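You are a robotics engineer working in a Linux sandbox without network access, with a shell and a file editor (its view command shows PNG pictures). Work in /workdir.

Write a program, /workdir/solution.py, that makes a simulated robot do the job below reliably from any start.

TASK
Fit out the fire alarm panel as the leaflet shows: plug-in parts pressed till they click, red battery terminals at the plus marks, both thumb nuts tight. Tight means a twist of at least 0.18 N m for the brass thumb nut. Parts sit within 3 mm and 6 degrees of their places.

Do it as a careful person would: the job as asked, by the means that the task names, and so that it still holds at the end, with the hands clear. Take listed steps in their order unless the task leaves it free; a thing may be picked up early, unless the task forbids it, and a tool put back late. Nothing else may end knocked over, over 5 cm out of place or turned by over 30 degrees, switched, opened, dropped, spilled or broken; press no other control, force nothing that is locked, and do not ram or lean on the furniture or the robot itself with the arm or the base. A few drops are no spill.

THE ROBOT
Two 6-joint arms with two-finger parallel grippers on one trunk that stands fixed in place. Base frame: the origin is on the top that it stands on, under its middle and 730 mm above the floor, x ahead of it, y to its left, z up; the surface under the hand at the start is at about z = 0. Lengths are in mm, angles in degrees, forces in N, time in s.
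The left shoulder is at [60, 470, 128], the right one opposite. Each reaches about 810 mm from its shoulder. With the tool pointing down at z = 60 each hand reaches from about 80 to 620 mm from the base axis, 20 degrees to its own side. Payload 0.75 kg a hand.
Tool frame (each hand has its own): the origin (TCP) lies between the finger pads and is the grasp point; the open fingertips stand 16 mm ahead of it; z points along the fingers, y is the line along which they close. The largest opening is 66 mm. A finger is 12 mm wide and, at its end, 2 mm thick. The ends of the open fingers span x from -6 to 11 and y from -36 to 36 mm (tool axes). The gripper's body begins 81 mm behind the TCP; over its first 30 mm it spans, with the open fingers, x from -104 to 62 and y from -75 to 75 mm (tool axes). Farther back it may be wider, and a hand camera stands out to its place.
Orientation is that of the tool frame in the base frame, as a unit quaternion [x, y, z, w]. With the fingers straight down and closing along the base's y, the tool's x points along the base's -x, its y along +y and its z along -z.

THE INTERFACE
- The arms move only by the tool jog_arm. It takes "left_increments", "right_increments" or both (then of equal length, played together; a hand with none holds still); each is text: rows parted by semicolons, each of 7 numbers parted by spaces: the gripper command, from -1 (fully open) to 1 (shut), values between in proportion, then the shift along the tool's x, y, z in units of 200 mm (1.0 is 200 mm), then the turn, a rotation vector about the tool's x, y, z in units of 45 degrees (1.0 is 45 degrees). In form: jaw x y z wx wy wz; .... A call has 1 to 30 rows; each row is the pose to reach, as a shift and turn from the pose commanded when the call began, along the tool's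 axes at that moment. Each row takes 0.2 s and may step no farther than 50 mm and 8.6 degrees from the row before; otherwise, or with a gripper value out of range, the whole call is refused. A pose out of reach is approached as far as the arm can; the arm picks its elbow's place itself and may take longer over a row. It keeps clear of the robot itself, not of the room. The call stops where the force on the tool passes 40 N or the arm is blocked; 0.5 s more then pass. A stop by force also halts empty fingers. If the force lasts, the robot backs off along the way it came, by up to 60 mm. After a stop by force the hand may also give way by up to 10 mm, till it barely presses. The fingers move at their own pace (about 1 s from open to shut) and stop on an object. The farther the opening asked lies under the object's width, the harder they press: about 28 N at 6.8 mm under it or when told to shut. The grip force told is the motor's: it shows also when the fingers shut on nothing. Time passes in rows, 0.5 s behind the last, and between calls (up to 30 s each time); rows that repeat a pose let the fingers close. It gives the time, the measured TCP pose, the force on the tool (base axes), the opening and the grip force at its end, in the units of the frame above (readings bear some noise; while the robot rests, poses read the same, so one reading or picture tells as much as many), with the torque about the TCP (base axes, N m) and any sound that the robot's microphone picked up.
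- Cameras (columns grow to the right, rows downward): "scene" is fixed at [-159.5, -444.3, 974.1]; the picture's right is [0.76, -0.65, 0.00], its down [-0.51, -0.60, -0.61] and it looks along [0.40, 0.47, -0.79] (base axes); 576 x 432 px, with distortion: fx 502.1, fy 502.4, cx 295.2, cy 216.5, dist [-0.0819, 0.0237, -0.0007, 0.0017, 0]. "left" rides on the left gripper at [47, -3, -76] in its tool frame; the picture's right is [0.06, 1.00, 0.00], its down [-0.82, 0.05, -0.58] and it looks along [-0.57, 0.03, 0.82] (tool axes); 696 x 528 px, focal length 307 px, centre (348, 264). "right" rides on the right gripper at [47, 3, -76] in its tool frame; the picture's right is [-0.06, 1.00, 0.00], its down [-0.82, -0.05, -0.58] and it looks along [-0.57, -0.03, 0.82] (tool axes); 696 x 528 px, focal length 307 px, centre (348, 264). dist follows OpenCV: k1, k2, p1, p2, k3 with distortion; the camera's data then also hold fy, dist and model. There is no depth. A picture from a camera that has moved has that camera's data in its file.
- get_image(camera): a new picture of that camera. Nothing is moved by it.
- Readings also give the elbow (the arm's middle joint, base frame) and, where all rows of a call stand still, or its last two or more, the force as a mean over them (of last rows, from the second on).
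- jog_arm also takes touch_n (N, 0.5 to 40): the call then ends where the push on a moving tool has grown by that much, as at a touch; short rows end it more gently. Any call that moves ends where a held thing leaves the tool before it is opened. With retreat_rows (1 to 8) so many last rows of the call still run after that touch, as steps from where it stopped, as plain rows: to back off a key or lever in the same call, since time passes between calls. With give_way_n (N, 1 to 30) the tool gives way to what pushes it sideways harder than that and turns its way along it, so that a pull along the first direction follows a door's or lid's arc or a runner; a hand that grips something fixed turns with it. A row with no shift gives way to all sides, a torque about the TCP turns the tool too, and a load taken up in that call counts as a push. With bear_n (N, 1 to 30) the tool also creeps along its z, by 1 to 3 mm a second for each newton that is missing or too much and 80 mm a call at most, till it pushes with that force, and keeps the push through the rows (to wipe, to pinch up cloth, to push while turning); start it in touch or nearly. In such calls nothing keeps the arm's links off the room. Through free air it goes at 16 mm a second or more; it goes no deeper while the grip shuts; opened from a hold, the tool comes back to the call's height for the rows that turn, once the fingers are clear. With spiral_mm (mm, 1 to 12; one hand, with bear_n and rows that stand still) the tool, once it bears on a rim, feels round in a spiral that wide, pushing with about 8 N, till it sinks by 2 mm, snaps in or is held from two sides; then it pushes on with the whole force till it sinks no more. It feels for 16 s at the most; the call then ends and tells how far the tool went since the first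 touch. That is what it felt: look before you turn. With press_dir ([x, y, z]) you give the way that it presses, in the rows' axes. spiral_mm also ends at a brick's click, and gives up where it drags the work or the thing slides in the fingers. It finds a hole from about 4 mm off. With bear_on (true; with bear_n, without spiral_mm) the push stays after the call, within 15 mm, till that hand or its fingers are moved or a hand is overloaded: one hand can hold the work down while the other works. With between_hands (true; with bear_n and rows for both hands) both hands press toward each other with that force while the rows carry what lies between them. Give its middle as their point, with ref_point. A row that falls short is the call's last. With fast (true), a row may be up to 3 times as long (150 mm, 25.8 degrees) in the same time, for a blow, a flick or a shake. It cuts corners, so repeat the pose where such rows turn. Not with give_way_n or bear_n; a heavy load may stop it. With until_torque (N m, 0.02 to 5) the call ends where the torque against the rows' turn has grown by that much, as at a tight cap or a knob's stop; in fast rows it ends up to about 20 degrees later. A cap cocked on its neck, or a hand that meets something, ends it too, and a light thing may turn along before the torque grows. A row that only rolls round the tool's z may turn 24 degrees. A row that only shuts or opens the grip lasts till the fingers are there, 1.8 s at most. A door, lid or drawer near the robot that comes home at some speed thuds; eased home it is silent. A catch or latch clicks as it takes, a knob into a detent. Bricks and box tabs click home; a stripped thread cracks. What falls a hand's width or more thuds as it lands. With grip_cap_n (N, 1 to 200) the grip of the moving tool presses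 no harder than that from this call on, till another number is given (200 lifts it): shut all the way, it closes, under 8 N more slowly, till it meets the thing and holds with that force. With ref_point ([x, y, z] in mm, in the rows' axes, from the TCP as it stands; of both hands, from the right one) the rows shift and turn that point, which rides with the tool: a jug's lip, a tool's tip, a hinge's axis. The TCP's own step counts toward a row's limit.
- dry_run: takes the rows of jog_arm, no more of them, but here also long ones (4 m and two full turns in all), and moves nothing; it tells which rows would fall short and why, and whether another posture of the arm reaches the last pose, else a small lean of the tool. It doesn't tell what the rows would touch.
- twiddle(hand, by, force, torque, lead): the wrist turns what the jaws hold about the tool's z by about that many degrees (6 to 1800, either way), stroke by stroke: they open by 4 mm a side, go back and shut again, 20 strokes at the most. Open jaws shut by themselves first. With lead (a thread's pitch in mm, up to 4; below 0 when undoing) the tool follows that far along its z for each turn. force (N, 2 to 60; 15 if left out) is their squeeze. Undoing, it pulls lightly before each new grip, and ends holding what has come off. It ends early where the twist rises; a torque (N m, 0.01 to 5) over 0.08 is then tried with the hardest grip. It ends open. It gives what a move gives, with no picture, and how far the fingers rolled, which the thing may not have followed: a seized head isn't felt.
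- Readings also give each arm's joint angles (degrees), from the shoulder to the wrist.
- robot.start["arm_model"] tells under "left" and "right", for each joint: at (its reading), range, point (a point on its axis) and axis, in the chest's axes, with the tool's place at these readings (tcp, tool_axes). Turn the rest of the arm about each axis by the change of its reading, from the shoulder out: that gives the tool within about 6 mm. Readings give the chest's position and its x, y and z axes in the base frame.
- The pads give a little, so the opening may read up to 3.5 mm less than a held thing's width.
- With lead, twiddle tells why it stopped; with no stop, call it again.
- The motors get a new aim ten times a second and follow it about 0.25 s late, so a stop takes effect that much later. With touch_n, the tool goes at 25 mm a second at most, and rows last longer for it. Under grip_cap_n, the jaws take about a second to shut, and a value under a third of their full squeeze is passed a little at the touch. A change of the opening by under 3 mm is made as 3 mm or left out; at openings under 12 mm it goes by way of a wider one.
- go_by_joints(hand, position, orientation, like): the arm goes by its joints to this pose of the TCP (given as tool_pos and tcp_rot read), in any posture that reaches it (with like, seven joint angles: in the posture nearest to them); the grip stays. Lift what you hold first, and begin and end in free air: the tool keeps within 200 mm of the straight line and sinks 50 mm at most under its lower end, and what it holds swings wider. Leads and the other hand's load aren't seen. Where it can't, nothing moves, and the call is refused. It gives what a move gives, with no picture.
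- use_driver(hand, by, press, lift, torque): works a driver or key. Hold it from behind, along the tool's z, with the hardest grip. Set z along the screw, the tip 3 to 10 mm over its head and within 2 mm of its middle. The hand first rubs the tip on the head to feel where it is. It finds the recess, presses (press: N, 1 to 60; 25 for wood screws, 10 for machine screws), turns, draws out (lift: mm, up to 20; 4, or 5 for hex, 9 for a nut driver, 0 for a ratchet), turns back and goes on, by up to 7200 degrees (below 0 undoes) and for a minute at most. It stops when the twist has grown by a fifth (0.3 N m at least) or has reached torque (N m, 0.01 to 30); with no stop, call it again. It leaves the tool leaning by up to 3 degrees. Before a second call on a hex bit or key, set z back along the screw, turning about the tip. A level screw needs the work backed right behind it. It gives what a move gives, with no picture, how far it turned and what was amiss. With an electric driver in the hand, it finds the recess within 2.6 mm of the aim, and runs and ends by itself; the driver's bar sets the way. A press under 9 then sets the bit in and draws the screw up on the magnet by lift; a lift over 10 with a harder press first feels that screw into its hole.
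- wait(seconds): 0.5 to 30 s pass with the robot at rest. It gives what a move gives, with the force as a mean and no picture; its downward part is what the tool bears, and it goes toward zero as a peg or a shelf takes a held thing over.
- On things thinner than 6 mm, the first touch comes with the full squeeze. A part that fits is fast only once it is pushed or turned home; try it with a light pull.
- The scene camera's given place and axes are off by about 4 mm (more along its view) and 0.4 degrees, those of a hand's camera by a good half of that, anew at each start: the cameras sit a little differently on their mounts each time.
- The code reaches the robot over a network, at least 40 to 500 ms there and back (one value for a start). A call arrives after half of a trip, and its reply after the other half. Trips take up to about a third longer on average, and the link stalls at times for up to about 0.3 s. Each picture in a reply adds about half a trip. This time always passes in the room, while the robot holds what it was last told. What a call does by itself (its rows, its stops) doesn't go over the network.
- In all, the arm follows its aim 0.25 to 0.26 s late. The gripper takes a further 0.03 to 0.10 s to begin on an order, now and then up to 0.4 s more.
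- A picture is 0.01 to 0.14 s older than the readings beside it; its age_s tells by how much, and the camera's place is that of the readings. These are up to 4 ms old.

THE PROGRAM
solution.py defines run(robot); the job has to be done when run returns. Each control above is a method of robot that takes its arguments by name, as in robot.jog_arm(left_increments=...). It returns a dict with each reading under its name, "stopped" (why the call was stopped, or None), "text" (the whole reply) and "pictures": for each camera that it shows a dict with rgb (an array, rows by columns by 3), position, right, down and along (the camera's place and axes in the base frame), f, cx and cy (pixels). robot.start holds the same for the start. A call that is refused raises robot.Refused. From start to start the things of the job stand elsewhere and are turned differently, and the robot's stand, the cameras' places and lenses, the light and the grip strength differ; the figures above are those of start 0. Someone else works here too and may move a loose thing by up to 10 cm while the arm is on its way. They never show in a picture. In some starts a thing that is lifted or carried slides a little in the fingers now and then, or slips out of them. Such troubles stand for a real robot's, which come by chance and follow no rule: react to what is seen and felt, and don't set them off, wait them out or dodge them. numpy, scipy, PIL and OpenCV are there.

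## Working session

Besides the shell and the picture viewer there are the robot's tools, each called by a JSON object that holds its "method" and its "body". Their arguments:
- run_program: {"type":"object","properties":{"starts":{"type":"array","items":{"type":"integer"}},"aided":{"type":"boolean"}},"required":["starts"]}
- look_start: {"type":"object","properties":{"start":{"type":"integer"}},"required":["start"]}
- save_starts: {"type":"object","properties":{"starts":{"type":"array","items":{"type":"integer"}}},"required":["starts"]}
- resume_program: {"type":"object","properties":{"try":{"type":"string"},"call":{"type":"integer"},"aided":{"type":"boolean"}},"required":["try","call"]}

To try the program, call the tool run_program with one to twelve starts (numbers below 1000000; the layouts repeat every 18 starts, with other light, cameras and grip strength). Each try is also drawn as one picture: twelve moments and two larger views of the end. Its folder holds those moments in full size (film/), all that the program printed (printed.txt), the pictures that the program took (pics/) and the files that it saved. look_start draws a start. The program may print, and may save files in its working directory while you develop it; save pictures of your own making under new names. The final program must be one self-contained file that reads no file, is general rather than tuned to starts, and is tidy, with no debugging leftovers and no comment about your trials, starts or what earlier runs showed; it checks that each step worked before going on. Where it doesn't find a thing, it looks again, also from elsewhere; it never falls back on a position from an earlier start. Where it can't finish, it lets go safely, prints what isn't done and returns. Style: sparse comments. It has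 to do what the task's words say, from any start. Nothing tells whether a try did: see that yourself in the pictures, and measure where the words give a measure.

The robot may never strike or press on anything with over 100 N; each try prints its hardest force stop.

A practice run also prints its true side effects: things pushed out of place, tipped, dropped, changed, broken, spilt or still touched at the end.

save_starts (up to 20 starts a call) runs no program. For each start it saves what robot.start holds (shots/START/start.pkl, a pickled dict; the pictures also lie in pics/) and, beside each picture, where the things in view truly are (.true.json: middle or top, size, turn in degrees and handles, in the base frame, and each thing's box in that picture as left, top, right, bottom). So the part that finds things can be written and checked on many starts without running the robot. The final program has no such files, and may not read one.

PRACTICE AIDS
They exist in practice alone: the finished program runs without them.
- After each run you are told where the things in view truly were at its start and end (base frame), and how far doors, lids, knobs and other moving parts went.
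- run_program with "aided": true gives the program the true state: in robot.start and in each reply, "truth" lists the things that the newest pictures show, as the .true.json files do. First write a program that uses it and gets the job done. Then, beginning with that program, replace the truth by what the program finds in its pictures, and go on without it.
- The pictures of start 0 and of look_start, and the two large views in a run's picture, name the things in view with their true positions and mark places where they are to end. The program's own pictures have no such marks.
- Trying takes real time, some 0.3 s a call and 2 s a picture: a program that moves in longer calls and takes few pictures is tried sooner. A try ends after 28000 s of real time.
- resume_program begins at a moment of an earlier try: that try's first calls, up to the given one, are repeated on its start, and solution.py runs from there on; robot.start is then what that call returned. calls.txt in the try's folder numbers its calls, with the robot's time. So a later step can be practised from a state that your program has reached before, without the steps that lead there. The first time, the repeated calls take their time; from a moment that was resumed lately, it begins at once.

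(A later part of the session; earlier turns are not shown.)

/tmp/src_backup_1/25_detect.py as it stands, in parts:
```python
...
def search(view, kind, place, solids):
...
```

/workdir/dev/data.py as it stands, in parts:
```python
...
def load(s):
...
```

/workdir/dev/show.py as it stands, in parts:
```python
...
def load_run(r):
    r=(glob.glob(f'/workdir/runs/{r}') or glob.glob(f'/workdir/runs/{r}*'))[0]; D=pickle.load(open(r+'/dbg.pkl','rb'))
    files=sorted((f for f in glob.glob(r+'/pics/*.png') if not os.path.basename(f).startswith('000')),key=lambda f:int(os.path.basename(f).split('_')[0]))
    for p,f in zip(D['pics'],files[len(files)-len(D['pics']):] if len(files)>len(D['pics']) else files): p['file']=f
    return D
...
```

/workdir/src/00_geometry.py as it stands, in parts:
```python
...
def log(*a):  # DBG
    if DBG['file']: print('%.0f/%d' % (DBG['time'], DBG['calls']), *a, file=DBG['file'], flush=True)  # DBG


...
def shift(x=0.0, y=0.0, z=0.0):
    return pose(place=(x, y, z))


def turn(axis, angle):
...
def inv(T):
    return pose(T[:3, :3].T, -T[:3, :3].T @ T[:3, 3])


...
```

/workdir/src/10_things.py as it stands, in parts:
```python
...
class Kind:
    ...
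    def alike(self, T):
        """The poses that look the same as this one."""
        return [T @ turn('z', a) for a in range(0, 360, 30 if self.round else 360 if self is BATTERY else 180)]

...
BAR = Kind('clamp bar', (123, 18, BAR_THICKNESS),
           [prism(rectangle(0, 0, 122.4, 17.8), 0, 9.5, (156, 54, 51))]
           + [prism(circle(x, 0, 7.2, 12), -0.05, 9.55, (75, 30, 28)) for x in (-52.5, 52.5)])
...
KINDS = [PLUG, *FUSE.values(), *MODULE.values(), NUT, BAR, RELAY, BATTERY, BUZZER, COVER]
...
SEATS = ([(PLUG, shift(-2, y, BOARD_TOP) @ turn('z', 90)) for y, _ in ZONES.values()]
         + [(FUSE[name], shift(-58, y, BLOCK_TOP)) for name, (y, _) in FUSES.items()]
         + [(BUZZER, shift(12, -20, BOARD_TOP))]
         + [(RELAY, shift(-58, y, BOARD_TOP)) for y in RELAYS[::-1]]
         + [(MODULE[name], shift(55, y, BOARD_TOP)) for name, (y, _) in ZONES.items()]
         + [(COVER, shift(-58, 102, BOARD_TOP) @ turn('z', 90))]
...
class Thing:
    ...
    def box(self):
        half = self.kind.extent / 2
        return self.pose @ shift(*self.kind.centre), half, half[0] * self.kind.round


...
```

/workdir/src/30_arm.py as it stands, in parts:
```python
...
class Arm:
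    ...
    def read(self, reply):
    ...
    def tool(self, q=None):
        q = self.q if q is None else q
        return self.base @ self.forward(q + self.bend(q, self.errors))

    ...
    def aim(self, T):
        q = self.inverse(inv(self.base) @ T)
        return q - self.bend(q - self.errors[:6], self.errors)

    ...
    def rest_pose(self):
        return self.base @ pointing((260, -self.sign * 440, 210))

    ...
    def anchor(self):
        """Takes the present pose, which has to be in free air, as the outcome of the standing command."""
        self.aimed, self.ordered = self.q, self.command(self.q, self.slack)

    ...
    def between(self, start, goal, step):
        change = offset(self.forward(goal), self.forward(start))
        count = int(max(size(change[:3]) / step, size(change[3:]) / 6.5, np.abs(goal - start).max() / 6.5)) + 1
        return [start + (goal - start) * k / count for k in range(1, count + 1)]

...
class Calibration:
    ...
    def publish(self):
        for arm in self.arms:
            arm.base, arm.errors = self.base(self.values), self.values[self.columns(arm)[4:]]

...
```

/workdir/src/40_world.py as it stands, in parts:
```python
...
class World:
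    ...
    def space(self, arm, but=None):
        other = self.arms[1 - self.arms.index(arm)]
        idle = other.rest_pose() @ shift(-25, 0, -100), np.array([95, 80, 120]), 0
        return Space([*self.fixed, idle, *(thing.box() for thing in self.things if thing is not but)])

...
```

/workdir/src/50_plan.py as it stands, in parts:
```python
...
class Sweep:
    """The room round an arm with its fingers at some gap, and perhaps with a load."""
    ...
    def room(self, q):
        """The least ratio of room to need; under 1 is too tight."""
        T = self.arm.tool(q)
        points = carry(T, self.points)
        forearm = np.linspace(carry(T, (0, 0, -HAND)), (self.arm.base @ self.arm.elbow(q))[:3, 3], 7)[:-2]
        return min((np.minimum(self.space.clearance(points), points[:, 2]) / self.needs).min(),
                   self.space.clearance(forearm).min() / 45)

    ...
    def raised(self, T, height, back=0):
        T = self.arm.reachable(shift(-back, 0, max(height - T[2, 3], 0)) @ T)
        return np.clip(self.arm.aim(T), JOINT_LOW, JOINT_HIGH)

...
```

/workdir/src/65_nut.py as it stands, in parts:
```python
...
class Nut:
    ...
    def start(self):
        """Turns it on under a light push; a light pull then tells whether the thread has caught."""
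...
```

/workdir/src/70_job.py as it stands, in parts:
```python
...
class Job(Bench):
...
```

```bash
cd /workdir && ls runs/ | tail -8 && ls runs/015_start1800 && grep -v -E "STROKE|TEXT|settle|panel|way |regrip|rolled" runs/015_start1800/log.txt | sed -n '/PLAN thumb/,$p' | cut -c1-210 | head -70
```

```text
014_start6
014_start7
015_start1800
015_start1803
015_start1805
015_start1806
015_start1809
015_start1814
calls.txt
dbg.pkl
film
film.png
log.txt
pics
printed.txt
solution.py
213/91 PLAN thumb nut right cost 0.1 26.0 40.0 [-150.79  -80.32    9.  ] (0, 0, 1) -> [  0.  -50.   65.8] True [66. 31. 86.  3. 64.  6.] [  54.   53.   32.    3.   96. -126.]
217/93    hover 25 0.77 [ 0.2   0.47 -0.8  -0.02 -0.04 -0.22]
220/95    at grip [-0.25  0.62  1.3  -0.18 -0.    0.11] [0.9 1.5 1.4]
222/96    gap 24.8 26.0
228/99    in hand 26 0.68 [-0.16  0.   -0.17  0.25 -0.13 -0.05] 0.90
232/101    above [-0.91 -0.25  9.43 -0.4   0.61  0.21] [-0.3 -2.1  1.9]
235/102    bears [-0.86 -0.32  9.25 -0.14  0.45 -0.03] [-3.7 -6.2  7.9] 
252/103    SPIRAL [-0.86 -0.2   8.41  0.34 -0.21 -1.69] [6.6  5.79 9.1 ] 
252/103    AGAIN thumb nut
256/106    stopped: stopped in row 1 (right hand): the held thing left the tool; the commanded pose is now the measured one
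256/106 TROUBLE the right arm was stopped in row 1 (right hand): the held thing left the tool; the commanded pose is now the measured one
256/106 LOST thumb nut [  0.39 -46.09 107.24] [ 4.1  4.5 -0.6]
257/107 survey right [  17.7  -188.66  169.54] 32.3 ['thumb nut']
268/110 survey right [-222.2   -68.47  169.54] 16.5 ['thumb nut']
272/112 survey right [-102.3  -188.57  169.54] 7.2 ['thumb nut']
276/114 survey left [ 18.02 211.34 169.54] 6.5 ['thumb nut']
284/117 survey left [ 18.12 331.34 169.54] 4.5 ['thumb nut']
287/119 survey left [-221.98  211.53  169.54] 3.8 ['thumb nut']
294/121 survey right [-222.39 -308.47  169.54] 3.2 ['thumb nut']
306/124 survey left [-221.79  451.53  169.54] 2.7 ['thumb nut']
311/127 survey right [ 107.61 -308.74  169.54] 2.3 ['thumb nut']
322/130 survey left [108.12 331.26 169.54] 1.9 ['thumb nut']
330/133 survey left [-222.17  -28.47  169.54] 1.9 ['thumb nut']
342/136 survey right [-222.39 -308.47  169.54] 1.6 ['thumb nut']
353/139 survey right [  17.7  -188.66  169.54] 1.6 ['thumb nut']
356/141 survey left [-221.98  211.53  169.54] 1.5 ['thumb nut']
365/144 survey left [108.12 331.26 169.54] 1.3 ['thumb nut']
373/146 survey right [ 107.61 -308.74  169.54] 0.9 ['thumb nut']
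384/149 survey left [-221.88  331.53  169.54] 0.7 ['thumb nut']
393/152 survey right [-222.3  -188.47  169.54] 0.7 ['thumb nut']
411/156 survey left [108.21 451.26 169.54] 0.6 ['thumb nut']
427/160 survey left [ 17.93  91.34 169.54] 0.5 ['thumb nut']
435/162 survey right [-222.39 -308.47  169.54] 0.3 ['thumb nut']
443/165    missed fuse cover [-207.83 -278.24   15.5 ] [0 0 0 0]
443/165 survey left [-101.79  451.43  169.54] 0.3 ['thumb nut']
450/168 survey left [-222.07   91.53  169.54] 0.3 ['thumb nut']
460/170 survey left [108.02 211.26 169.54] 0.3 ['thumb nut']
465/172 PLAN thumb nut right cost 0.1 26.0 40.0 [-197.51  -65.      9.  ] (0, 0, 1) -> [  0.  -50.   65.8] True [72. 30. 86.  3. 64.  9.] [  54.   53.   32.    3.   96. -126.]
480/175    hover 51 0.86 [ 0.32  0.12 -1.02 -0.01  0.03  0.28]
485/177    at grip [ 0.13  1.44  3.22  0.01 -0.28  0.1 ] [-0.1  1.7  0.8]
486/178    gap 25.1 26.0
492/181    in hand 52 0.68 [ 0.79  0.13 -0.63  0.02  0.32 -0.01] 0.89
496/183    above [ 4.13 -0.28 21.57  1.36 -0.99 -0.28] [ 4.3  0.9 17.7]
498/184    bears [ 2.83 -1.01 21.46  0.22 -0.05 -0.57] [4.8 2.  9.8] 
515/185    SPIRAL [ 0.08  1.27 21.24 -0.27  0.8   0.18] [-0.9  1.9  9.3] 
515/185    AGAIN thumb nut
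519/189    in hand 53 0.76 [-0.05 -0.1  -2.5   0.14  0.07 -0.02] 0.96
523/191    above [-0.39  0.28 23.57  0.48 -0.57  0.03] [-5.71 -8.3  26.1 ]
525/192    bears [-0.18  0.53 23.9  -0.67  0.58 -0.21] [-0.1 -0.1  5. ] 
542/193    SPIRAL [-3.24  0.19 23.77 -1.09  0.88 -0.62] [-1.  -2.4  2.9] 
542/193    AGAIN thumb nut
545/197    in hand 54 0.77 [-0.12 -0.03  0.08  0.11 -0.19  0.03] 0.98
549/199    above [ 1.57  2.31 23.85  1.38 -1.01 -0.09] [-2.  -2.  33.3]
550/200    bears [ 1.42  2.1  23.92 -0.15  0.13 -0.32] [ 2.9  5.  11. ] 
567/201    SPIRAL [ 0.2   0.64 23.68 -0.55  0.63 -0.58] [-1.4  0.3  8.7] 
567/201    AGAIN thumb nut
571/205    in hand 55 0.77 [ 0.07 -0.04 -0.14  0.12  0.02  0.03] 0.96
574/207    above [ 0.05  2.72 24.01  1.18 -1.07  0.08] [-1.  -0.6 26.6]
576/208    bears [-1.94  0.23 24.05 -0.85  0.84 -0.41] [1.6 3.2 8. ] 
593/209    SPIRAL [-2.22  0.04 23.85 -0.9   0.96 -0.46] [0.5 3.5 6.8] 
593/209    AGAIN thumb nut
597/212 TROUBLE the thumb nut does not go into its place
606/216    in hand 56 0.71 [ 0.02 -0.02  0.04  0.11  0.57  0.03] 0.95
612/217    stopped: stopped in row 19 (right hand): the arm was blocked; the commanded pose is now the measured one
612/217 TROUBLE in recover the right arm was stopped in row 19 (right hand): the arm was blocked; the commanded pose is now the measured one
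616/221    in hand 57 0.73 [ 0.06  0.01 -0.02  0.08 -0.1   0.03] 0.98
621/222    stopped: stopped in row 18 (right hand): the arm was blocked; the commanded pose is now the measured one
621/222 TROUBLE in recover the right arm was stopped in row 18 (right hand): the arm was blocked; the commanded pose is now the measured one
628/225    stopped: stopped in row 16 (right hand): the arm was blocked; the commanded pose is now the measured one
628/225 TROUBLE in recover the right arm was stopped in row 16 (right hand): the arm was blocked; the commanded pose is now the measured one
```

```bash
cd /workdir && head -3 runs/015_start1800/calls.txt | cut -c1-300; sed -n '209,232p' runs/015_start1800/calls.txt | cut -c1-260; grep -E "^(59[0-9]|6[0-9][0-9])/" runs/015_start1800/log.txt | cut -c1-330 | head -40
```

```text
1 3.7 s jog_arm
2 6.0 s jog_arm
3 6.1 s get_image
209 596.0 s jog_arm
210 597.3 s jog_arm
211 598.3 s jog_arm
212 600.0 s jog_arm
213 606.1 s jog_arm
214 606.2 s get_image
215 612.0 s jog_arm
216 612.9 s jog_arm
217 614.3 s jog_arm
218 615.6 s jog_arm
219 615.7 s get_image
220 621.1 s jog_arm
221 622.0 s jog_arm
222 623.6 s jog_arm
223 628.0 s jog_arm
224 628.9 s jog_arm
225 630.5 s jog_arm
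226 632.2 s jog_arm
227 632.3 s get_image
228 634.3 s jog_arm
229 635.7 s jog_arm
230 637.6 s jog_arm
231 638.4 s jog_arm
232 639.5 s jog_arm
593/209    TEXT ['right hand out of reach, approached as far as the arm can: row 3 (row 3: the arm is stretched; short by 0.0 mm and 0.0 degrees)']
593/209    TEXT ['right hand out of reach, approached as far as the arm can: row 3 (row 3: the arm is stretched; short by 0.0 mm and 0.0 degrees)', 'the right tool went since the first touch: [-0.4, -0.1, 0.0]']
593/209    SPIRAL [-2.22  0.04 23.85 -0.9   0.96 -0.46] [0.5 3.5 6.8] 
593/209    AGAIN thumb nut
597/212    TEXT ['right hand out of reach, approached as far as the arm can: row 3 (row 3: joint 3 at its end (1 is at the shoulder); short by 3.0 mm and 0.0 degrees)']
597/212 TROUBLE the thumb nut does not go into its place
600/214    way 0 0 1.0
606/216    in hand 56 0.71 [ 0.02 -0.02  0.04  0.11  0.57  0.03] 0.95
612/217    stopped: stopped in row 19 (right hand): the arm was blocked; the commanded pose is now the measured one
612/217 TROUBLE in recover the right arm was stopped in row 19 (right hand): the arm was blocked; the commanded pose is now the measured one
613/218    TEXT ['right hand out of reach, approached as far as the arm can: row 1 (row 1: joint 2, 3, 5 at its end (1 is at the shoulder); short by 3.0 mm and 0.0 degrees)']
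614/219    way 0 0 1.0
616/220    TEXT ['right hand out of reach, approached as far as the arm can: row 3 (row 3: joint 3, 5 at its end (1 is at the shoulder); short by 3.0 mm and 0.0 degrees)']
616/221    in hand 57 0.73 [ 0.06  0.01 -0.02  0.08 -0.1   0.03] 0.98
621/222    stopped: stopped in row 18 (right hand): the arm was blocked; the commanded pose is now the measured one
621/222 TROUBLE in recover the right arm was stopped in row 18 (right hand): the arm was blocked; the commanded pose is now the measured one
624/224    way 0 0 1.0
628/225    stopped: stopped in row 16 (right hand): the arm was blocked; the commanded pose is now the measured one
628/225 TROUBLE in recover the right arm was stopped in row 16 (right hand): the arm was blocked; the commanded pose is now the measured one
630/227    way 0 0 1.0
632/228    TEXT ['right hand out of reach, approached as far as the arm can: row 5 (row 5: joint 3 at its end (1 is at the shoulder); short by 8.0 mm and 1.0 degrees)']
632/229    in hand 58 0.75 [-0.3  -0.07  0.14  0.11 -0.35  0.03] 0.94
634/230    TEXT ['right hand out of reach, approached as far as the arm can: row 4 (row 4: joint 3 at its end (1 is at the shoulder); short by 5.0 mm and 0.0 degrees)']
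634/230       settle [  -3.64  -69.21 -110.42    8.48   -1.64    7.96]
636/231    TEXT ['right hand out of reach, approached as far as the arm can: row 4 (row 4: joint 3 at its end (1 is at the shoulder); short by 7.0 mm and 1.0 degrees)']
636/231       settle [ -13.84  -81.12 -102.83    5.2    -1.23    6.99]
638/232    put [14.19 81.19 96.28 -6.07  1.5  -6.96] [-1.  -0.6 -0.2]
640/234    TEXT ['heard: thud']
642/235 PLAN thumb nut right cost 0.1 26.0 40.0 [-197.51  -65.      9.  ] (0, 0, 1) -> [  0.  -50.   65.8] True [72. 30. 86.  3. 64.  9.] [  54.   53.   32.    3.   96. -126.]
642/235    way 0 0 1.0
644/236    TEXT ['right hand out of reach, approached as far as the arm can: row 5 (row 5: joint 3 at its end (1 is at the shoulder); short by 8.0 mm and 1.0 degrees)']
644/237    hover 59 None None
644/237    missed terminal plug [-189.92   -1.8     7.5 ] [0 0 0 0]
644/237    missed terminal plug [-165.23   45.48    7.5 ] [0 0 0 0]
644/237    new terminal plug [-131.78   99.46    7.5 ] (0, 1, 0) 0.84 []
644/237 TROUBLE the thumb nut is not where it was
644/237 survey right [-222.2   -68.47  169.54] 173.1 ['thumb nut']
644/237    way 0 0 1.0
648/238    TEXT ['right hand out of reach, approached as far as the arm can: row 4 (row 4: joint 3 at its end (1 is at the shoulder); short by 15.0 mm and 3.0 degrees)']
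648/239    missed terminal plug [-189.92   -1.8     7.5 ] [0 0 0 0]
```

```bash
cd /workdir && python3 -c "
import pickle,glob
f=sorted(glob.glob('shots/*/start.pkl'))[0]
s=pickle.load(open(f,'rb'))
import pprint
pprint.pprint(s['arm_model']['right'])
print(s['text'][:1500])
"; ls dev
```

```text
{'at': [0.1, -3.78, 0.0, 99.22, 0.12, 85.48, 0.07],
 'axis': [[0.0, 0.0, 1.0],
          [-0.0018, 1.0, 0.0],
          [0.0, 0.0, 0.0],
          [-0.0018, 1.0, 0.0],
          [0.9955, 0.0018, -0.0947],
          [-0.0016, 1.0, 0.002],
          [-0.0159, 0.002, -0.9999]],
 'point': [[60.0, -470.0, -48.0],
           [60.0, -470.0, 0.0],
           [60.0, -470.0, 0.0],
           [99.6, -469.9, 303.3],
           [298.7, -469.6, 284.4],
           [398.3, -469.4, 274.9],
           [396.6, -469.2, 170.2]],
 'range': [[-175.0, 175.0],
           [-104.0, 70.0],
           [0.0, 0.0],
           [2.0, 178.0],
           [-175.0, 175.0],
           [-105.0, 126.0],
           [-175.0, 175.0]],
 'slides': [False, False, False, False, False, False, False],
 'tcp': [395.2, -469.0, 75.2],
 'tool_axes': [[-0.9999, 0.0004, 0.0151],
               [0.0004, 1.0, 0.002],
               [-0.0151, 0.002, -0.9999]]}
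time_s: 0.0
left_tool_pos: [374.9, 345.3, 262.5]
left_tcp_rot: [0.0, 1.0, 0.003, -0.008]
left_contact_force: [1.0, 0.2, 0.4]
left_ft_torque: [-0.02, -0.02, -0.02]
left_finger_gap: 66.0
left_gripper_force: 0.0
left_joint angles: [21.5, -3.1, 0.0, 87.0, 0.1, 96.9, 21.5]
left_elbow: [99.9, 453.9, 431.0]
right_tool_pos: [395.2, -469.0, 203.1]
right_tcp_rot: [0.0, 1.0, 0.001, -0.008]
right_contact_force: [-0.2, -0.6, -0.7]
right_ft_torque: [0.02, 0.0, 0.03]
right_finger_gap: 66.0
right_gripper_force: 0.0
right_joint angles: [0.1, -3.8, 0.0, 99.2, 0.1, 85.5, 0.1]
right_elbow: [100.0, -469.9, 430.9]
chest position: [0.1, 0.1, 128.0]
chest axes: [[1.0, 0.0, 0.0], [0.0, 1.0, 0.0], [0.0, 0.0, 1.0]]
a12.py
base.py
build.sh
bundle.py
data.py
edge0.py
fake.py
fitfinger.py
fitmisc.py
fitpanel.py
fitparts.py
main_dyn.py
main_lab.py
main_part.py
main_stiff.py
main_survey.py
mm.py
mont.py
show.py
t1.py
t2.py
t3.py
t4.py
t5.py
t_coverz.py
t_det.py
t_hover.py
t_hover2.py
t_plan.py
t_smoke.py
t_world.py
util.py
```

```bash
cd /workdir && python3 -c "
import pickle,numpy as np
np.set_printoptions(suppress=True,precision=1,linewidth=200)
d=pickle.load(open('runs/015_start1800/dbg.pkl','rb'))
for i in (26,52,53,54,55,56,57,58,59,60):
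    if i<len(d['pics']): print(i,d['pics'][i]['time'],d['pics'][i]['q'])
"; grep -h -o "short by.*\|row [0-9]*: [a-z ,0-9]*" runs/015_start180[3569]/log.txt runs/015_start1814/log.txt | sed 's/row [0-9]*: //' | sort | uniq -c | sort -rn | head; cat dev/t_smoke.py; cat dev/fake.py | head -120
```

```text
26 228.5 [  53.3   56.6   19.7    3.3  104.  -125.8]
52 492.4 [  53.3   54.9   23.5    2.7  101.5 -126.2]
53 519.0 [  53.8   54.2   25.9    2.4  100.1 -125.6]
54 545.0 [  54.    53.7   26.9    2.5   99.7 -125.5]
55 570.8 [  54.1   53.5   27.3    2.1   98.7 -125.7]
56 606.1 [ 72.1  71.3   1.1   2.9 125.6   6.1]
57 615.6 [ 74.3  68.2   2.8   1.6 124.3  18.2]
58 632.2 [ 73.9  63.8   3.9   3.6 122.9  19. ]
59 644.2 [ 73.3  60.7   3.7   4.  116.8  18.2]
60 648.0 [ 73.1  60.6   3.7   4.4 116.5  18.4]
import sys; sys.path.insert(0,'/workdir/dev')
from fake import *
s=int(sys.argv[1]); j,r=fake_job(S.Lab if hasattr(S,'Lab') else S.Job,s); j.probe=True
S.DBG['file']=sys.stdout if 'v' in sys.argv else None
class V: index=0; gap=66
S.Arm.look=lambda self: V()
S.recognise=lambda view,thing,solids: Thing(thing.kind,thing.pose)
S.World.take_in=lambda *a: None
S.Job.see_grip=lambda *a: None
S.Job.line_up=lambda self,thing,plan: plan.goal
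tk=S.Job.take
def take(self,thing,plan): r.width=plan.width; tk(self,thing,plan)
S.Job.take=take
jg=r.jog_arm
def jog(left_increments=None,right_increments=None,**k):
    side='left' if left_increments else 'right'; t=left_increments or right_increments
    rows=np.array([x.split() for x in t.split(';')],float); assert len(rows)<=30,len(rows)
    if np.abs(rows[:,1:6]).max()==0 and rows[:,6].any():
        assert np.abs(np.diff(np.r_[0,rows[:,6]*45])).max()<24
        stop='until_torque' in k and 'bear_n' not in k and (k['until_torque']>.15 or len(j.nuts)>1 and j.nuts[1].turns>5); r.T[side]=r.T[side]@turn('z',rows[-1,6]*45 if not stop else 5); r.t+=.2*len(rows)+.8; o=r.reply(side,rows[-1,0]); o['stopped']='torque' if stop else None; o[side+'_ft_torque']=np.array([0,0,.3]); return o
    if 'bear_n' in k: r.T[side]=r.T[side]@shift(z=8 if len(rows)<10 else 14 if len(rows)<12 else 20)
    o=jg(left_increments,right_increments)
    if 'bear_n' not in k and len(rows)<8 and 0: pass
    o['text']='snap' if len(rows)<9 else ''; return o
r.jog_arm=jog
ph=S.Arm.push
def push(self,f):
    T=r.T[self.side]; ph(self,f); r.T[self.side]=T; self.read(r.reply(self.side,1,'snap')); self.ordered=T
S.Arm.push=push
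for kind,seat in [SEATS[i] for i in (0,7,14,15,17,18,19)]:
    j.fit(kind,seat); print(kind.name,r.t,r.n)
j.tighten(); print(r.t,r.n); j.stand_clear()
# ideal kinematic stand-in for code-path smoke tests (no pictures)
import sys; sys.path.insert(0,'/workdir/dev')
from t_plan import *
class Fake:
    class Refused(Exception): pass
    def __init__(s,start): s.start=start; s.r=dict(start); s.t=0; s.width=0; s.n=0; s.T={}
    def bind(s,arms):
        s.arms={a.side:a for a in arms}
        for a in arms: a.q=a.aim(a.rest_pose()); a.anchor(); s.T[a.side]=a.forward(a.q); a.robot=s
    def reply(s,side,jaw,text=''):
        a=s.arms[side]; T=s.T[side]; s.n+=1
        s.r.update({side+'_tool_pos':list(T[:3,3]),side+'_tcp_rot':list(Rotation.from_matrix(T[:3,:3]).as_quat()),side+'_joint angles':list(np.insert(a.inverse(T),2,0)),side+'_finger_gap':max(33*(1-jaw),s.width-1),'time_s':s.t,'text':text})
        return dict(s.r)
    def jog_arm(s,left_increments=None,right_increments=None,**k):
        side='left' if left_increments else 'right'; rows=np.array([r.split() for r in (left_increments or right_increments).split(';')],float)
        assert len(rows)<=30; P=[np.eye(4)]+[nudge(np.eye(4),np.r_[r[1:4]*200,r[4:]*45]) for r in rows]
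        for a,b in zip(P,P[1:]): d=offset(b,a); assert size(d[:3])<50 and size(d[3:])<8.6,d
        s.T[side]=s.T[side]@P[-1]; s.t+=0.2*len(rows)+0.8
        return s.reply(side,rows[-1,0])
    def twiddle(s,hand,**k): return s.reply(hand,0,'tight')
def fake_job(cls,s):
    b,w=bench_of(s); r=Fake(b.robot.start); j=cls(r); j.calibration.values=b.calibration.values; j.calibration.publish(); r.bind(j.arms)
    w.arms=j.arms; j.world=w; S.Arm.command=lambda self,q,slack: self.forward(q)
    return j,r
```

```bash
cd /workdir && grep -v -E "STROKE|TEXT|settle|panel|regrip|rolled" runs/015_start1806/log.txt | sed -n '/PLAN clamp/,$p' | cut -c1-230 | head -32; echo; grep -v -E "STROKE|TEXT|settle|panel|regrip|rolled" runs/015_start1814/log.txt | sed -n '/PLAN thumb/,$p' | cut -c1-230 | tail -32; cat dev/t_plan.py | head -40; cat dev/show.py; cat dev/t_hover2.py
```

```text
230/85 PLAN clamp bar right cost 0.6 18.0 32.0 [-243.05 -287.34    4.85] (0, 0, 1) -> [   0.  -102.5   56.1] True [ 80.   6. 127.  13.  39. -52.] [ 60.  45.  50.   7.  74. -29.]
230/85    way 0 0 1.0
233/87    hover 25 None None
233/87 TROUBLE the clamp bar is not where it was
238/88 survey right [-165.57 -286.5   168.91] 167.9 ['clamp bar']
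238/88    way 0 0 1.0
242/90    missed thumb nut [-107.56 -257.72    9.  ] [0 0 0 0]
242/90    new clamp bar [-300.79 -281.63    4.85] (0, 0, 1) 0.96 []
242/90 PLAN clamp bar right cost 0.8 18.0 32.0 [-300.79 -281.63    4.85] (0, 0, 1) -> [   0.  -102.5   56.1] True [ 90.   7. 125.  14.  40. -57.] [ 60.  45.  50.   7.  74. -29.]
242/90    way 0 0 1.0
248/92    hover 27 0.89 [-0.23 -0.31 -0.59 -0.42 -0.52 -0.02]
251/93    at grip [-0.08  0.57 -0.32 -0.13  0.25 -0.04] [0.28 1.3  0.9 ]
252/94    gap 16.7 18.0
253/95 TROUBLE there is no clear way for the right arm
256/97    way 0 0 1.0
257/99    in hand 28 0.97 [ 0.12  0.1   0.33  0.01 -0.29  0.4 ] 0.98
263/102    put [ 1.26  0.3   0.24 -0.04 -0.06  0.09] [1.29 0.32 1.7 ]
266/105 PLAN clamp bar right cost 0.8 18.0 32.0 [-300.79 -281.63    4.85] (0, 0, 1) -> [   0.  -102.5   56.1] True [ 90.   7. 125.  14.  40. -57.] [ 60.  45.  50.   7.  74. -29.]
266/105    way 0 0 1.0
268/107    hover 29 0.81 [ 1.84  0.7  -1.51 -0.46 -0.58  0.35]
272/108    at grip [ 0.3   1.18 -0.69  0.15  0.31  0.27] [0.49 0.51 0.6 ]
273/109    gap 16.7 18.0
274/110 TROUBLE there is no clear way for the right arm
276/112    way 0 0 1.0
278/114    in hand 30 0.99 [ 0.12  0.11 -0.33 -0.1  -0.41 -0.07] 1.00
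283/116    put [ 0.02  0.1  -0.35  0.16  0.19  0.09] [-0.31  0.79  0.3 ]
286/119 PLAN clamp bar right cost 0.8 18.0 32.0 [-300.79 -281.63    4.85] (0, 0, 1) -> [   0.  -102.5   56.1] True [ 90.   7. 125.  14.  40. -57.] [ 60.  45.  50.   7.  74. -29.]
286/119    way 0 0 1.0
288/121    hover 31 0.88 [ 0.36  0.5  -1.88  0.02  0.04  0.17]
292/122    at grip [ 1.07  0.76  0.9  -0.28 -0.05  0.13] [0.18 1.3  1.1 ]
293/123    gap 16.7 18.0
294/124 TROUBLE there is no clear way for the right arm

254/107    pull 0.035207553832208305 [-0.7 -0.7 -6.1]
255/108    pull 0.10745925985497706 [ 0.1 -0.7 -7.3]
310/134    in hand 27 0.75 [-1.36  0.61  0.77 -0.22 -0.05  0.02] 0.96
310/134    NUTSEEN 0.5495186737875741 4.436553358986227
314/136 PLAN thumb nut right cost 0.1 26.0 40.0 [-278.56  -57.71    9.  ] (0, 0, 1) -> [   0.  -155.    65.8] True [ 83.  21. 102.  -1.  57.  76.] [  44.   23.   85.   -1.   72. -139.]
314/136    way 0 0 1.0
320/138    hover 28 None None
320/138 TROUBLE the thumb nut is not where it was
322/139 survey right [-219.8   -19.27  169.24] 160.8 ['thumb nut']
322/139    way 0 0 1.0
325/141 survey right [-219.8   -19.27  169.24] 71.0 ['thumb nut']
325/141    way 0 0 1.0
329/143    new thumb nut [-363.05  -83.57    9.  ] (0, 0, 1) 0.76 []
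329/143 PLAN thumb nut right cost 3.2 26.0 40.0 [-363.05  -83.57    9.  ] (0, 0, 1) -> [-195.  -86.    0.] False [ 90.   9. 124.  19.  31. 132.] [ 65.  12. 119.  20.  34. 126.]
329/143    way 0 0 1.0
338/145    hover 31 0.37 [  0.48   0.68  20.59 179.99  -0.88  -0.03]
338/145 TROUBLE the thumb nut is not where it was
340/146 PLAN thumb nut right cost 3.7 26.0 40.0 [-362.57  -82.89    9.  ] (0, 0, -1) -> [-320. -211.   18.] False [ 86.  13. 118.  26.  43.  94.] [ 89.  10. 122.  -2.  67.  -4.]
340/146    way 0 0 1.0
369/148    hover 32 None None
369/148 TROUBLE the thumb nut is not where it was
372/149 survey left [-219.76   20.73  169.24] 100.5 ['thumb nut']
372/149    way 0 0 1.0
379/150    way 0 0 1.0
385/152    new thumb nut [-360.53  -81.94    9.  ] (0, 0, 1) 0.72 []
385/152 PLAN thumb nut right cost 3.5 26.0 40.0 [-360.53  -81.94    9.  ] (0, 0, 1) -> [-195.  -86.    0.] False [ 102.   10.  123.  -24.   33. -127.] [  77.   12.  119.  -22.   34. -130.]
385/152    way 0 0 1.0
397/153    way 0 0 1.0
409/156    hover 34 None None
409/156 TROUBLE the thumb nut is not where it was
412/157 survey right [-219.8   -19.27  169.24] 128.5 ['thumb nut']
412/157    way 0 0 1.0
import sys,time; sys.path.insert(0,'/workdir/dev')
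from t_world import *
def bench_of(s):
    D=load(s); r=type('R',(),{})(); r.start=pickle.load(open(f'/workdir/shots/{s}/start.pkl','rb')); b=S.Bench(r)
    b.calibration.values=D['cal'].copy(); b.calibration.values[2]-=1.1; b.calibration.publish()
    W=pickle.load(open(f'/tmp/world{s}.pkl','rb')); L=W['leaflet'] if s!=17 else shift(115,50)
    w=World(b.arms,L); w.things=[Thing(KINDS[k],T) for k,T in W['things'] if not (abs(T[0,3])<30 and abs(T[1,3])<185)]
    for a in b.arms: a.q=a.aim(a.rest_pose())
    return b,w
if __name__=='__main__':
  verbose='v' in sys.argv
  for s in [int(a) for a in sys.argv[1:] if a!='v']:
    b,w=bench_of(s); n=0; t0=time.time(); worst=0
    for kind,seat in SEATS:
        L=w.loose(kind)
        if not L: continue
        t=min(L,key=lambda t:size(t.centre-seat[:3,3]))
        for k in range(6):
            t1=time.time()
            try: p=Planner(w,t,seat).plan()
            except Trouble as e: print(s,'TROUBLE',e,t.centre); w.things.remove(t); break
            n+=1; a=p.arm; P=t.pose@p.grip; G=p.goal@p.grip; worst=max(worst,time.time()-t1)
            if verbose: print('%-18s %-5s cost %.1f w %d/%d'%(kind.name,a.side,p.cost,p.width,p.opening),t.centre.round(),t.up,'->',p.goal[:3,3].round(),'tilt %.0f %.0f'%tuple(np.degrees(np.arccos(np.clip([-P[2,2],-G[2,2]],-1,1)))),a.aim(P).round(),a.aim(G).round(),'%.1fs'%(time.time()-t1))
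            try:
                for o in b.arms:
                    if o is not a: o.q=o.aim(o.rest_pose())
                Sweep(a,w.space(a),p.opening,None,5).way(P@shift(z=-BACK_OFF)); a.q=a.aim(shift(z=LIFT)@P)
                Sweep(a,w.space(a,t),p.width,Thing(kind,inv(p.grip)).box(),5).way(shift(z=LIFT)@G); a.q=a.aim(G@shift(z=-BACK_OFF))
            except Trouble as e: print(s,'WAY',kind.name,e)
            t.pose=p.goal
            if p.final: t.fitted=True; break
        else: print(s,'LOOP',kind.name)
    print(s,n,'moves %.0f s worst %.0f'%(time.time()-t0,worst),flush=True)
# show.py run idx... : pictures with in-hand overlay (magenta fit, cyan guess)
import sys; sys.path.insert(0,'/workdir/dev')
from data import *
import solution as S, cv2
from solution import *
def load_run(r):
    r=(glob.glob(f'/workdir/runs/{r}') or glob.glob(f'/workdir/runs/{r}*'))[0]; D=pickle.load(open(r+'/dbg.pkl','rb'))
    files=sorted((f for f in glob.glob(r+'/pics/*.png') if not os.path.basename(f).startswith('000')),key=lambda f:int(os.path.basename(f).split('_')[0]))
    for p,f in zip(D['pics'],files[len(files)-len(D['pics']):] if len(files)>len(D['pics']) else files): p['file']=f
    return D
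def vw(p,key='camera'):
    v=S.View({'rgb':cv2.imread(p['file'])[...,::-1],**p['pic']},p.get(key,p['camera']),p['mount'],p['gap']); v.balance(p['tint']); return v
def dots(im,v,model,T,col,k,o):
    pts=model.marks(v,T,3)[0]
    for q in (v.project(carry(T,pts))-o+.5)*k-.5: cv2.circle(im,tuple(np.round(q).astype(int)),0,col,-1)
if __name__=='__main__':
    a=sys.argv[1:]; full='f' in a; a=[x for x in a if x!='f']
    D=load_run(a[0]); ims=[]
    for i in map(int,a[1:]):
        p=D['pics'][i]; v=vw(p); (x0,y0,x1,y1),k=((0,0,696,528),.72) if full else ((218,70,478,330),1.45)
        im=cv2.resize(np.clip(255*(np.clip(v.image[y0:y1,x0:x1,::-1],0,255)/255)**0.75,0,255).astype(np.uint8),None,fx=k,fy=k,interpolation=cv2.INTER_CUBIC)
        if 'held' in p:
            m=Model(KINDS[p['held'][0]].solids); dots(im,v,m,v.tool@p['guess'],(255,255,0),k,np.array([x0,y0])); dots(im,v,m,v.tool@p['held'][1],(255,0,255),k,np.array([x0,y0]))
        im=np.ascontiguousarray(im[::-1,::-1]); cv2.putText(im,str(i),(4,16),0,.55,(0,255,255),1); ims.append(im)
    c=min(3 if full else 4,len(ims))
    while len(ims)%c: ims.append(ims[0]*0)
    cv2.imwrite('/tmp/m.png',np.vstack([np.hstack(ims[i:i+c]) for i in range(0,len(ims),c)]))
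import sys; sys.path.insert(0,'/workdir/dev')
from t_hover import *
for r in sys.argv[1:]:
    for p,i,kind,c,up,ok in hovers(r):
        v=vw(p); y=heading(v.tool[:3,1]); res=[]; t0=time.time()
        for a in (0,90,180,270):
            G=shift(*c[:2])@turn('z',y+a)@kind.resting(up); s=confirm(v,kind,G,[]); res.append((DBG['conf'][0]*DBG['conf'][2],DBG['conf'],G,s,a))
        t=(time.time()-t0)/4
        res.sort(key=lambda x:-x[0]); q,cf,G,s,a=res[0]
        rev=[x for x in res if (x[4]-a)%360==180][0]
        far=[]
        for d in circle(0,0,40,4): far.append(confirm(v,kind,shift(*d,0)@G,[]))
        flips=[]
        if up[2] and kind.foot or kind is NUT:
            F=shift(*c[:2])@turn('z',y+a)@kind.resting((0,0,-up[2])); confirm(v,kind,F,[]); flips=[DBG['conf'][0]*DBG['conf'][2]/q]
        print(r[4:],i,kind.name[:12],up,bool(s),np.array(cf[:3]),'rev %.2f'%(rev[0]/q) if not up[2] or kind is BATTERY else '','flip',np.array(flips),'FAR'*sum(map(bool,far)),[np.round(size(f.centre-carry(cf[3],kind.centre))) for f in far if f],'%.1fs'%t,flush=True)
```

```bash
cd /workdir && cat > dev/replay.py <<'EOF'
# rebuilds bench + world from a run's log up to a time
import sys,re; sys.path.insert(0,'/workdir/dev')
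from show import *
def nums(t): return np.array(re.findall(r'-?\d+\.?\d*(?:e-?\d+)?',t),float)
def rebuild(run,upto):
    r=glob.glob(f'/workdir/runs/{run}*')[0]; s=int(r.split('start')[1]); txt=open(r+'/log.txt').read(); D=load_run(run)
    rb=type('R',(),{})(); rb.start=pickle.load(open(f'/workdir/shots/{s%18}/start.pkl','rb')); j=S.Job(rb)
    j.calibration.values=nums(re.search(r'calibration \[(.*?)\]',txt,re.S).group(1)); j.calibration.publish()
    x,y,a=nums(re.search(r'leaflet \[(.*?)\]',txt).group(1)); j.world=w=World(j.arms,shift(x,y)@turn('z',a))
    for a in j.arms: a.q=a.aim(a.rest_pose()); a.anchor()
    snaps=[n for n in D.get('snaps',[]) if n['time']<=upto]
    if snaps:
        n=snaps[-1]
        for k,T,f in n['things']: t=Thing(KINDS[k],T); t.fitted=f; w.things.append(t)
        for a,q in zip(j.arms,n['q']): a.q=q; a.anchor()
    return j,w,D
EOF
cat > /tmp/t1.py <<'EOF'
import sys; sys.path.insert(0,'/workdir/dev')
from replay import *
j,w,D=rebuild('015_start1806',260); a=j.right
print([b[0][:3,3] for b in w.stands])
for k,seat in SEATS[15:17]: t=Thing(k,seat); t.fitted=True; w.things.append(t)
p=D['pics'][28]; a.q=p['q']; a.anchor(); held=p['held'][1]; a.gap=17
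t=Thing(BAR,a.tool()@held); w.things.append(t); print(t.centre)
seat=SEATS[17][1]
for G in BAR.alike(seat):
    goal=shift(z=31)@G@inv(held); print(a.aim(goal))
    sw=Sweep(a,w.space(a,t),17,Thing(BAR,held).box(),5)
    end=sw.raised(goal,0); print('room',sw.room(a.q),sw.room(end))
    for h in (0,70,90,110,135,160,200,250,310):
        A,B=sw.raised(a.tool(),h),sw.raised(goal,h); st=[a.q,A,B,end]
        print(h,A,B,np.array([sw.room(q) for x,y in zip(st,st[1:]) for q in a.between(x,y,40)]))
EOF
export OMP_NUM_THREADS=1 OPENBLAS_NUM_THREADS=1; python3 /tmp/t1.py; grep -E " new |leaflet" runs/015_start1806/log.txt | cut -c1-110
```

```text
[array([-337.96, -149.41,    0.  ]), array([-337.96, -149.41,    0.  ]), array([-286.01,  321.55,    0.  ]), array([-286.01,  321.55,    0.  ]), array([-269.93, -618.32,    0.  ]), array([-269.93, -618.32,    0.  ])]
[-300.67 -282.91   27.61]
[ 59.89  44.75  44.28   7.02  80.2  -29.19]
room 1.1767710914367555 1.6374838403133989
0 [ 89.59   3.41 124.1   13.32  43.88 -56.37] [ 59.89  44.75  44.28   7.02  80.2  -29.19] [1.18 0.   0.   0.   0.15 2.11 2.98 4.44 4.44 4.44 3.67 3.35 2.07 1.64 1.64]
70 [ 89.59   0.16 121.74  12.41  49.4  -55.  ] [ 59.89  44.75  44.28   7.02  80.2  -29.19] [1.18 0.   0.   0.   0.88 2.46 3.19 4.44 4.44 4.44 4.17 2.54 1.64 1.64]
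90 [ 89.59  -1.86 119.75  11.9   53.35 -54.15] [ 59.89  44.75  44.28   7.02  80.2  -29.19] [1.12 1.18 0.   0.   0.   0.82 2.51 3.19 4.44 4.44 4.44 4.44 2.77 1.64 1.64]
110 [ 89.59  -3.61 117.52  11.49  57.27 -53.38] [ 59.89  44.77  43.57   7.02  80.89 -29.14] [1.08 1.07 1.18 0.   0.   0.   0.77 2.54 3.74 4.44 4.44 4.44 4.44 3.34 2.07 1.64]
135 [ 89.59  -5.42 114.41  11.07  62.14 -52.5 ] [ 59.89  45.43  37.57   6.98  86.22 -28.7 ] [0.99 0.98 1.18 0.   0.   0.   0.84 2.52 3.76 4.44 4.44 4.44 4.44 4.44 4.44 3.42 1.64]
160 [ 89.59  -6.82 110.94  10.76  66.95 -51.71] [ 59.89  47.56  28.73   7.    92.9  -28.15] [0.92 0.83 0.91 1.18 0.   0.   0.   0.15 2.2  2.98 4.44 4.44 4.44 4.44 4.44 4.44 4.44 4.44 3.9  1.64]
200 [ 89.59  -8.23 104.66  10.41  74.57 -50.55] [ 59.86  47.3   21.65   7.13  96.75 -27.55] [0.78 0.58 0.58 0.77 1.18 0.   0.   0.   0.05 2.27 2.98 4.44 4.44 4.44 4.44 4.44 4.44 4.44 4.44 4.44 4.44 1.64]
250 [ 89.59  -8.57  95.45  10.21  84.03 -49.2 ] [ 59.79  42.59  21.65   7.31  94.41 -27.19] [0.65 0.31 0.13 0.13 0.29 0.63 1.18 0.   0.   0.   0.42 2.76 3.73 4.44 4.44 4.44 4.44 4.44 4.44 4.44 4.44 4.44 1.64]
310 [ 89.59  -6.87  82.04  10.27  95.62 -47.58] [ 59.69  37.29  21.65   7.59  90.05 -26.78] [0.39 0.   0.   0.   0.   0.   0.37 1.18 0.   0.   0.   1.85 3.81 4.44 4.44 4.44 4.44 4.44 4.44 4.44 4.44 4.44 4.44 1.64]
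[ 63.04  63.11  10.53  -2.35 112.39 152.62]
room 1.1767710914367555 0.5525653373966235
0 [ 89.59   3.41 124.1   13.32  43.88 -56.37] [ 63.13  56.46  21.65  -2.28  97.51 153.08] [1.18 0.   0.   0.   0.   0.   0.24 0.   0.   0.1  0.39 0.55 0.98 1.92 2.58 2.7  2.83 2.96 3.12 3.26 3.38 2.5  1.93 1.9  2.05 2.19 2.31 2.42 2.31 1.52 0.84 0.46 0.46 0.55 0.55]
70 [ 89.59   0.16 121.74  12.41  49.4  -55.  ] [ 63.13  56.46  21.65  -2.28  97.51 153.08] [1.18 0.   0.   0.   0.   0.   0.57 0.   0.   0.11 0.47 0.67 1.02 1.88 2.57 2.71 2.83 2.96 3.11 3.27 3.38 3.5  3.63 3.55 3.55 3.53 3.49 3.23 2.42 1.71 1.14 0.8  0.63 0.55 0.55]
90 [ 89.59  -1.86 119.75  11.9   53.35 -54.15] [ 63.13  56.46  21.65  -2.28  97.51 153.08] [1.12 1.18 0.   0.   0.   0.   0.   0.62 0.   0.   0.31 0.73 0.77 1.3  2.31 2.64 2.77 2.9  3.04 3.19 3.35 3.46 4.44 4.44 4.44 4.44 4.33 3.62 2.79 2.07 1.46 1.05 0.75 0.55 0.55]
110 [ 89.59  -3.61 117.52  11.49  57.27 -53.38] [ 63.14  56.11  21.65  -2.29  97.55 153.05] [1.08 1.07 1.18 0.   0.   0.   0.   0.   0.74 0.   0.   0.41 0.77 0.84 1.3  2.26 2.63 2.78 2.9  3.03 3.18 3.35 3.47 4.44 4.44 4.44 4.44 4.44 4.18 3.4  2.7  2.11 1.66 1.26 0.9  0.55]
135 [ 89.59  -5.42 114.41  11.07  62.14 -52.5 ] [ 63.17  53.65  21.65  -2.39  97.62 152.87] [0.99 0.98 1.18 0.   0.   0.   0.   0.   0.87 0.   0.   0.44 0.81 0.96 1.3  2.16 2.62 2.78 2.91 3.03 3.17 3.32 3.48 4.44 4.44 4.44 4.44 4.44 4.44 4.44 4.44 4.44 4.44 4.11 3.6  0.55]
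160 [ 89.59  -6.82 110.94  10.76  66.95 -51.71] [ 63.21  51.2   21.65  -2.5   97.39 152.68] [0.92 0.83 0.91 1.18 0.   0.   0.   0.   0.   0.89 0.   0.   0.42 0.88 1.1  1.32 2.07 2.61 2.76 2.93 3.04 3.17 3.31 3.46 4.44 4.44 4.44 4.44 4.44 4.44 4.44 4.44 4.44 4.44 4.44 4.44 3.38 0.55]
200 [ 89.59  -8.23 104.66  10.41  74.57 -50.55] [ 63.29  47.33  21.65  -2.71  96.39 152.38] [0.78 0.58 0.58 0.77 1.18 0.   0.   0.   0.   0.   0.82 0.31 0.   0.42 1.02 1.37 1.41 1.98 2.61 2.74 2.89 3.05 3.18 3.31 4.44 4.44 4.44 4.44 4.44 4.44 4.44 4.44 4.44 4.44 4.44 4.44 4.44 4.44 3.82
 0.55]
250 [ 89.59  -8.57  95.45  10.21  84.03 -49.2 ] [ 63.4   42.63  21.65  -3.03  94.06 152.  ] [0.65 0.31 0.13 0.13 0.29 0.63 1.18 0.   0.   0.   0.   0.   1.05 0.54 0.16 0.76 1.34 1.62 1.68 2.24 2.69 2.81 2.95 4.44 4.44 4.44 4.44 4.44 4.44 4.44 4.44 4.44 4.44 4.44 4.44 4.44 4.44 4.44 4.44
 4.44 4.27 0.55]
310 [ 89.59  -6.87  82.04  10.27  95.62 -47.58] [ 63.57  37.36  21.65  -3.5   89.71 151.53] [0.39 0.   0.   0.   0.   0.   0.37 1.18 0.   0.   0.   0.   0.   0.98 1.01 0.52 0.87 1.61 2.01 1.9  2.24 3.   4.07 4.44 4.44 4.44 4.44 4.44 4.44 4.44 4.44 4.44 4.44 4.44 4.44 4.44 4.44 4.44 4.44
 4.44 4.44 4.44 4.44 3.92 0.55]
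65/31 leaflet [148.    16.     0.75] 2134.8323
65/31    new relay [-85.57 288.76  10.5 ] (0, 1, 0) 0.93 []
65/31    new orange fuse [-91.   232.37   6.  ] (0, 1, 0) 0.92 []
65/31    new purple fuse [-96.91 369.07   6.  ] (0, 1, 0) 0.82 []
65/31    new terminal plug [-134.11   93.41    7.5 ] (0, 1, 0) 0.81 []
65/31    new buzzer [122.09  79.83  11.  ] (0, 1, 0) 0.77 []
65/31    new yellow zone module [ -9.67 263.31   9.  ] (0, 1, 0) 0.59 []
65/31    new brown fuse [-185.21  208.79    6.  ] (0, 1, 0) 0.91 []
65/31    new red zone module [ 99.99 293.07   9.  ] (0, 1, 0) 0.83 []
65/31    new green zone module [149.7  304.49   9.  ] (0, 1, 0) 0.69 []
65/31    new blue zone module [-282.58  161.78    9.  ] (0, 1, 0) 0.52 []
65/31    new terminal plug [-203.43  -56.43    7.5 ] (0, 1, 0) 0.90 []
65/31    new terminal plug [-255.91  -12.59    7.5 ] (0, 1, 0) 0.66 []
65/31    new relay [-33.97 420.28  10.5 ] (0, 1, 0) 0.86 []
65/31    new thumb nut [-106.55 -257.78    9.  ] (0, 0, 1) 0.78 []
65/31    new battery [  31.31 -242.94   26.  ] (0, 0, 1) 0.70 []
65/31    new thumb nut [ -60.6  -251.83    9.  ] (0, 0, 1) 0.62 []
65/31    new terminal plug [-164.53 -107.48    7.5 ] (0, 1, 0) 0.56 []
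65/31    new clamp bar [-242.8  -286.19    4.85] (0, 0, 1) 0.95 []
65/31    new battery [  16.37 -348.9    26.  ] (0, 0, 1) 0.77 []
107/36    new fuse cover [ 137.57 -327.04   15.5 ] (0, 0, 1) 0.44 []
187/67    new battery [  14.02 -248.12   26.  ] (0, 0, 1) 0.84 []
242/90    new clamp bar [-300.79 -281.63    4.85] (0, 0, 1) 0.96 []
```

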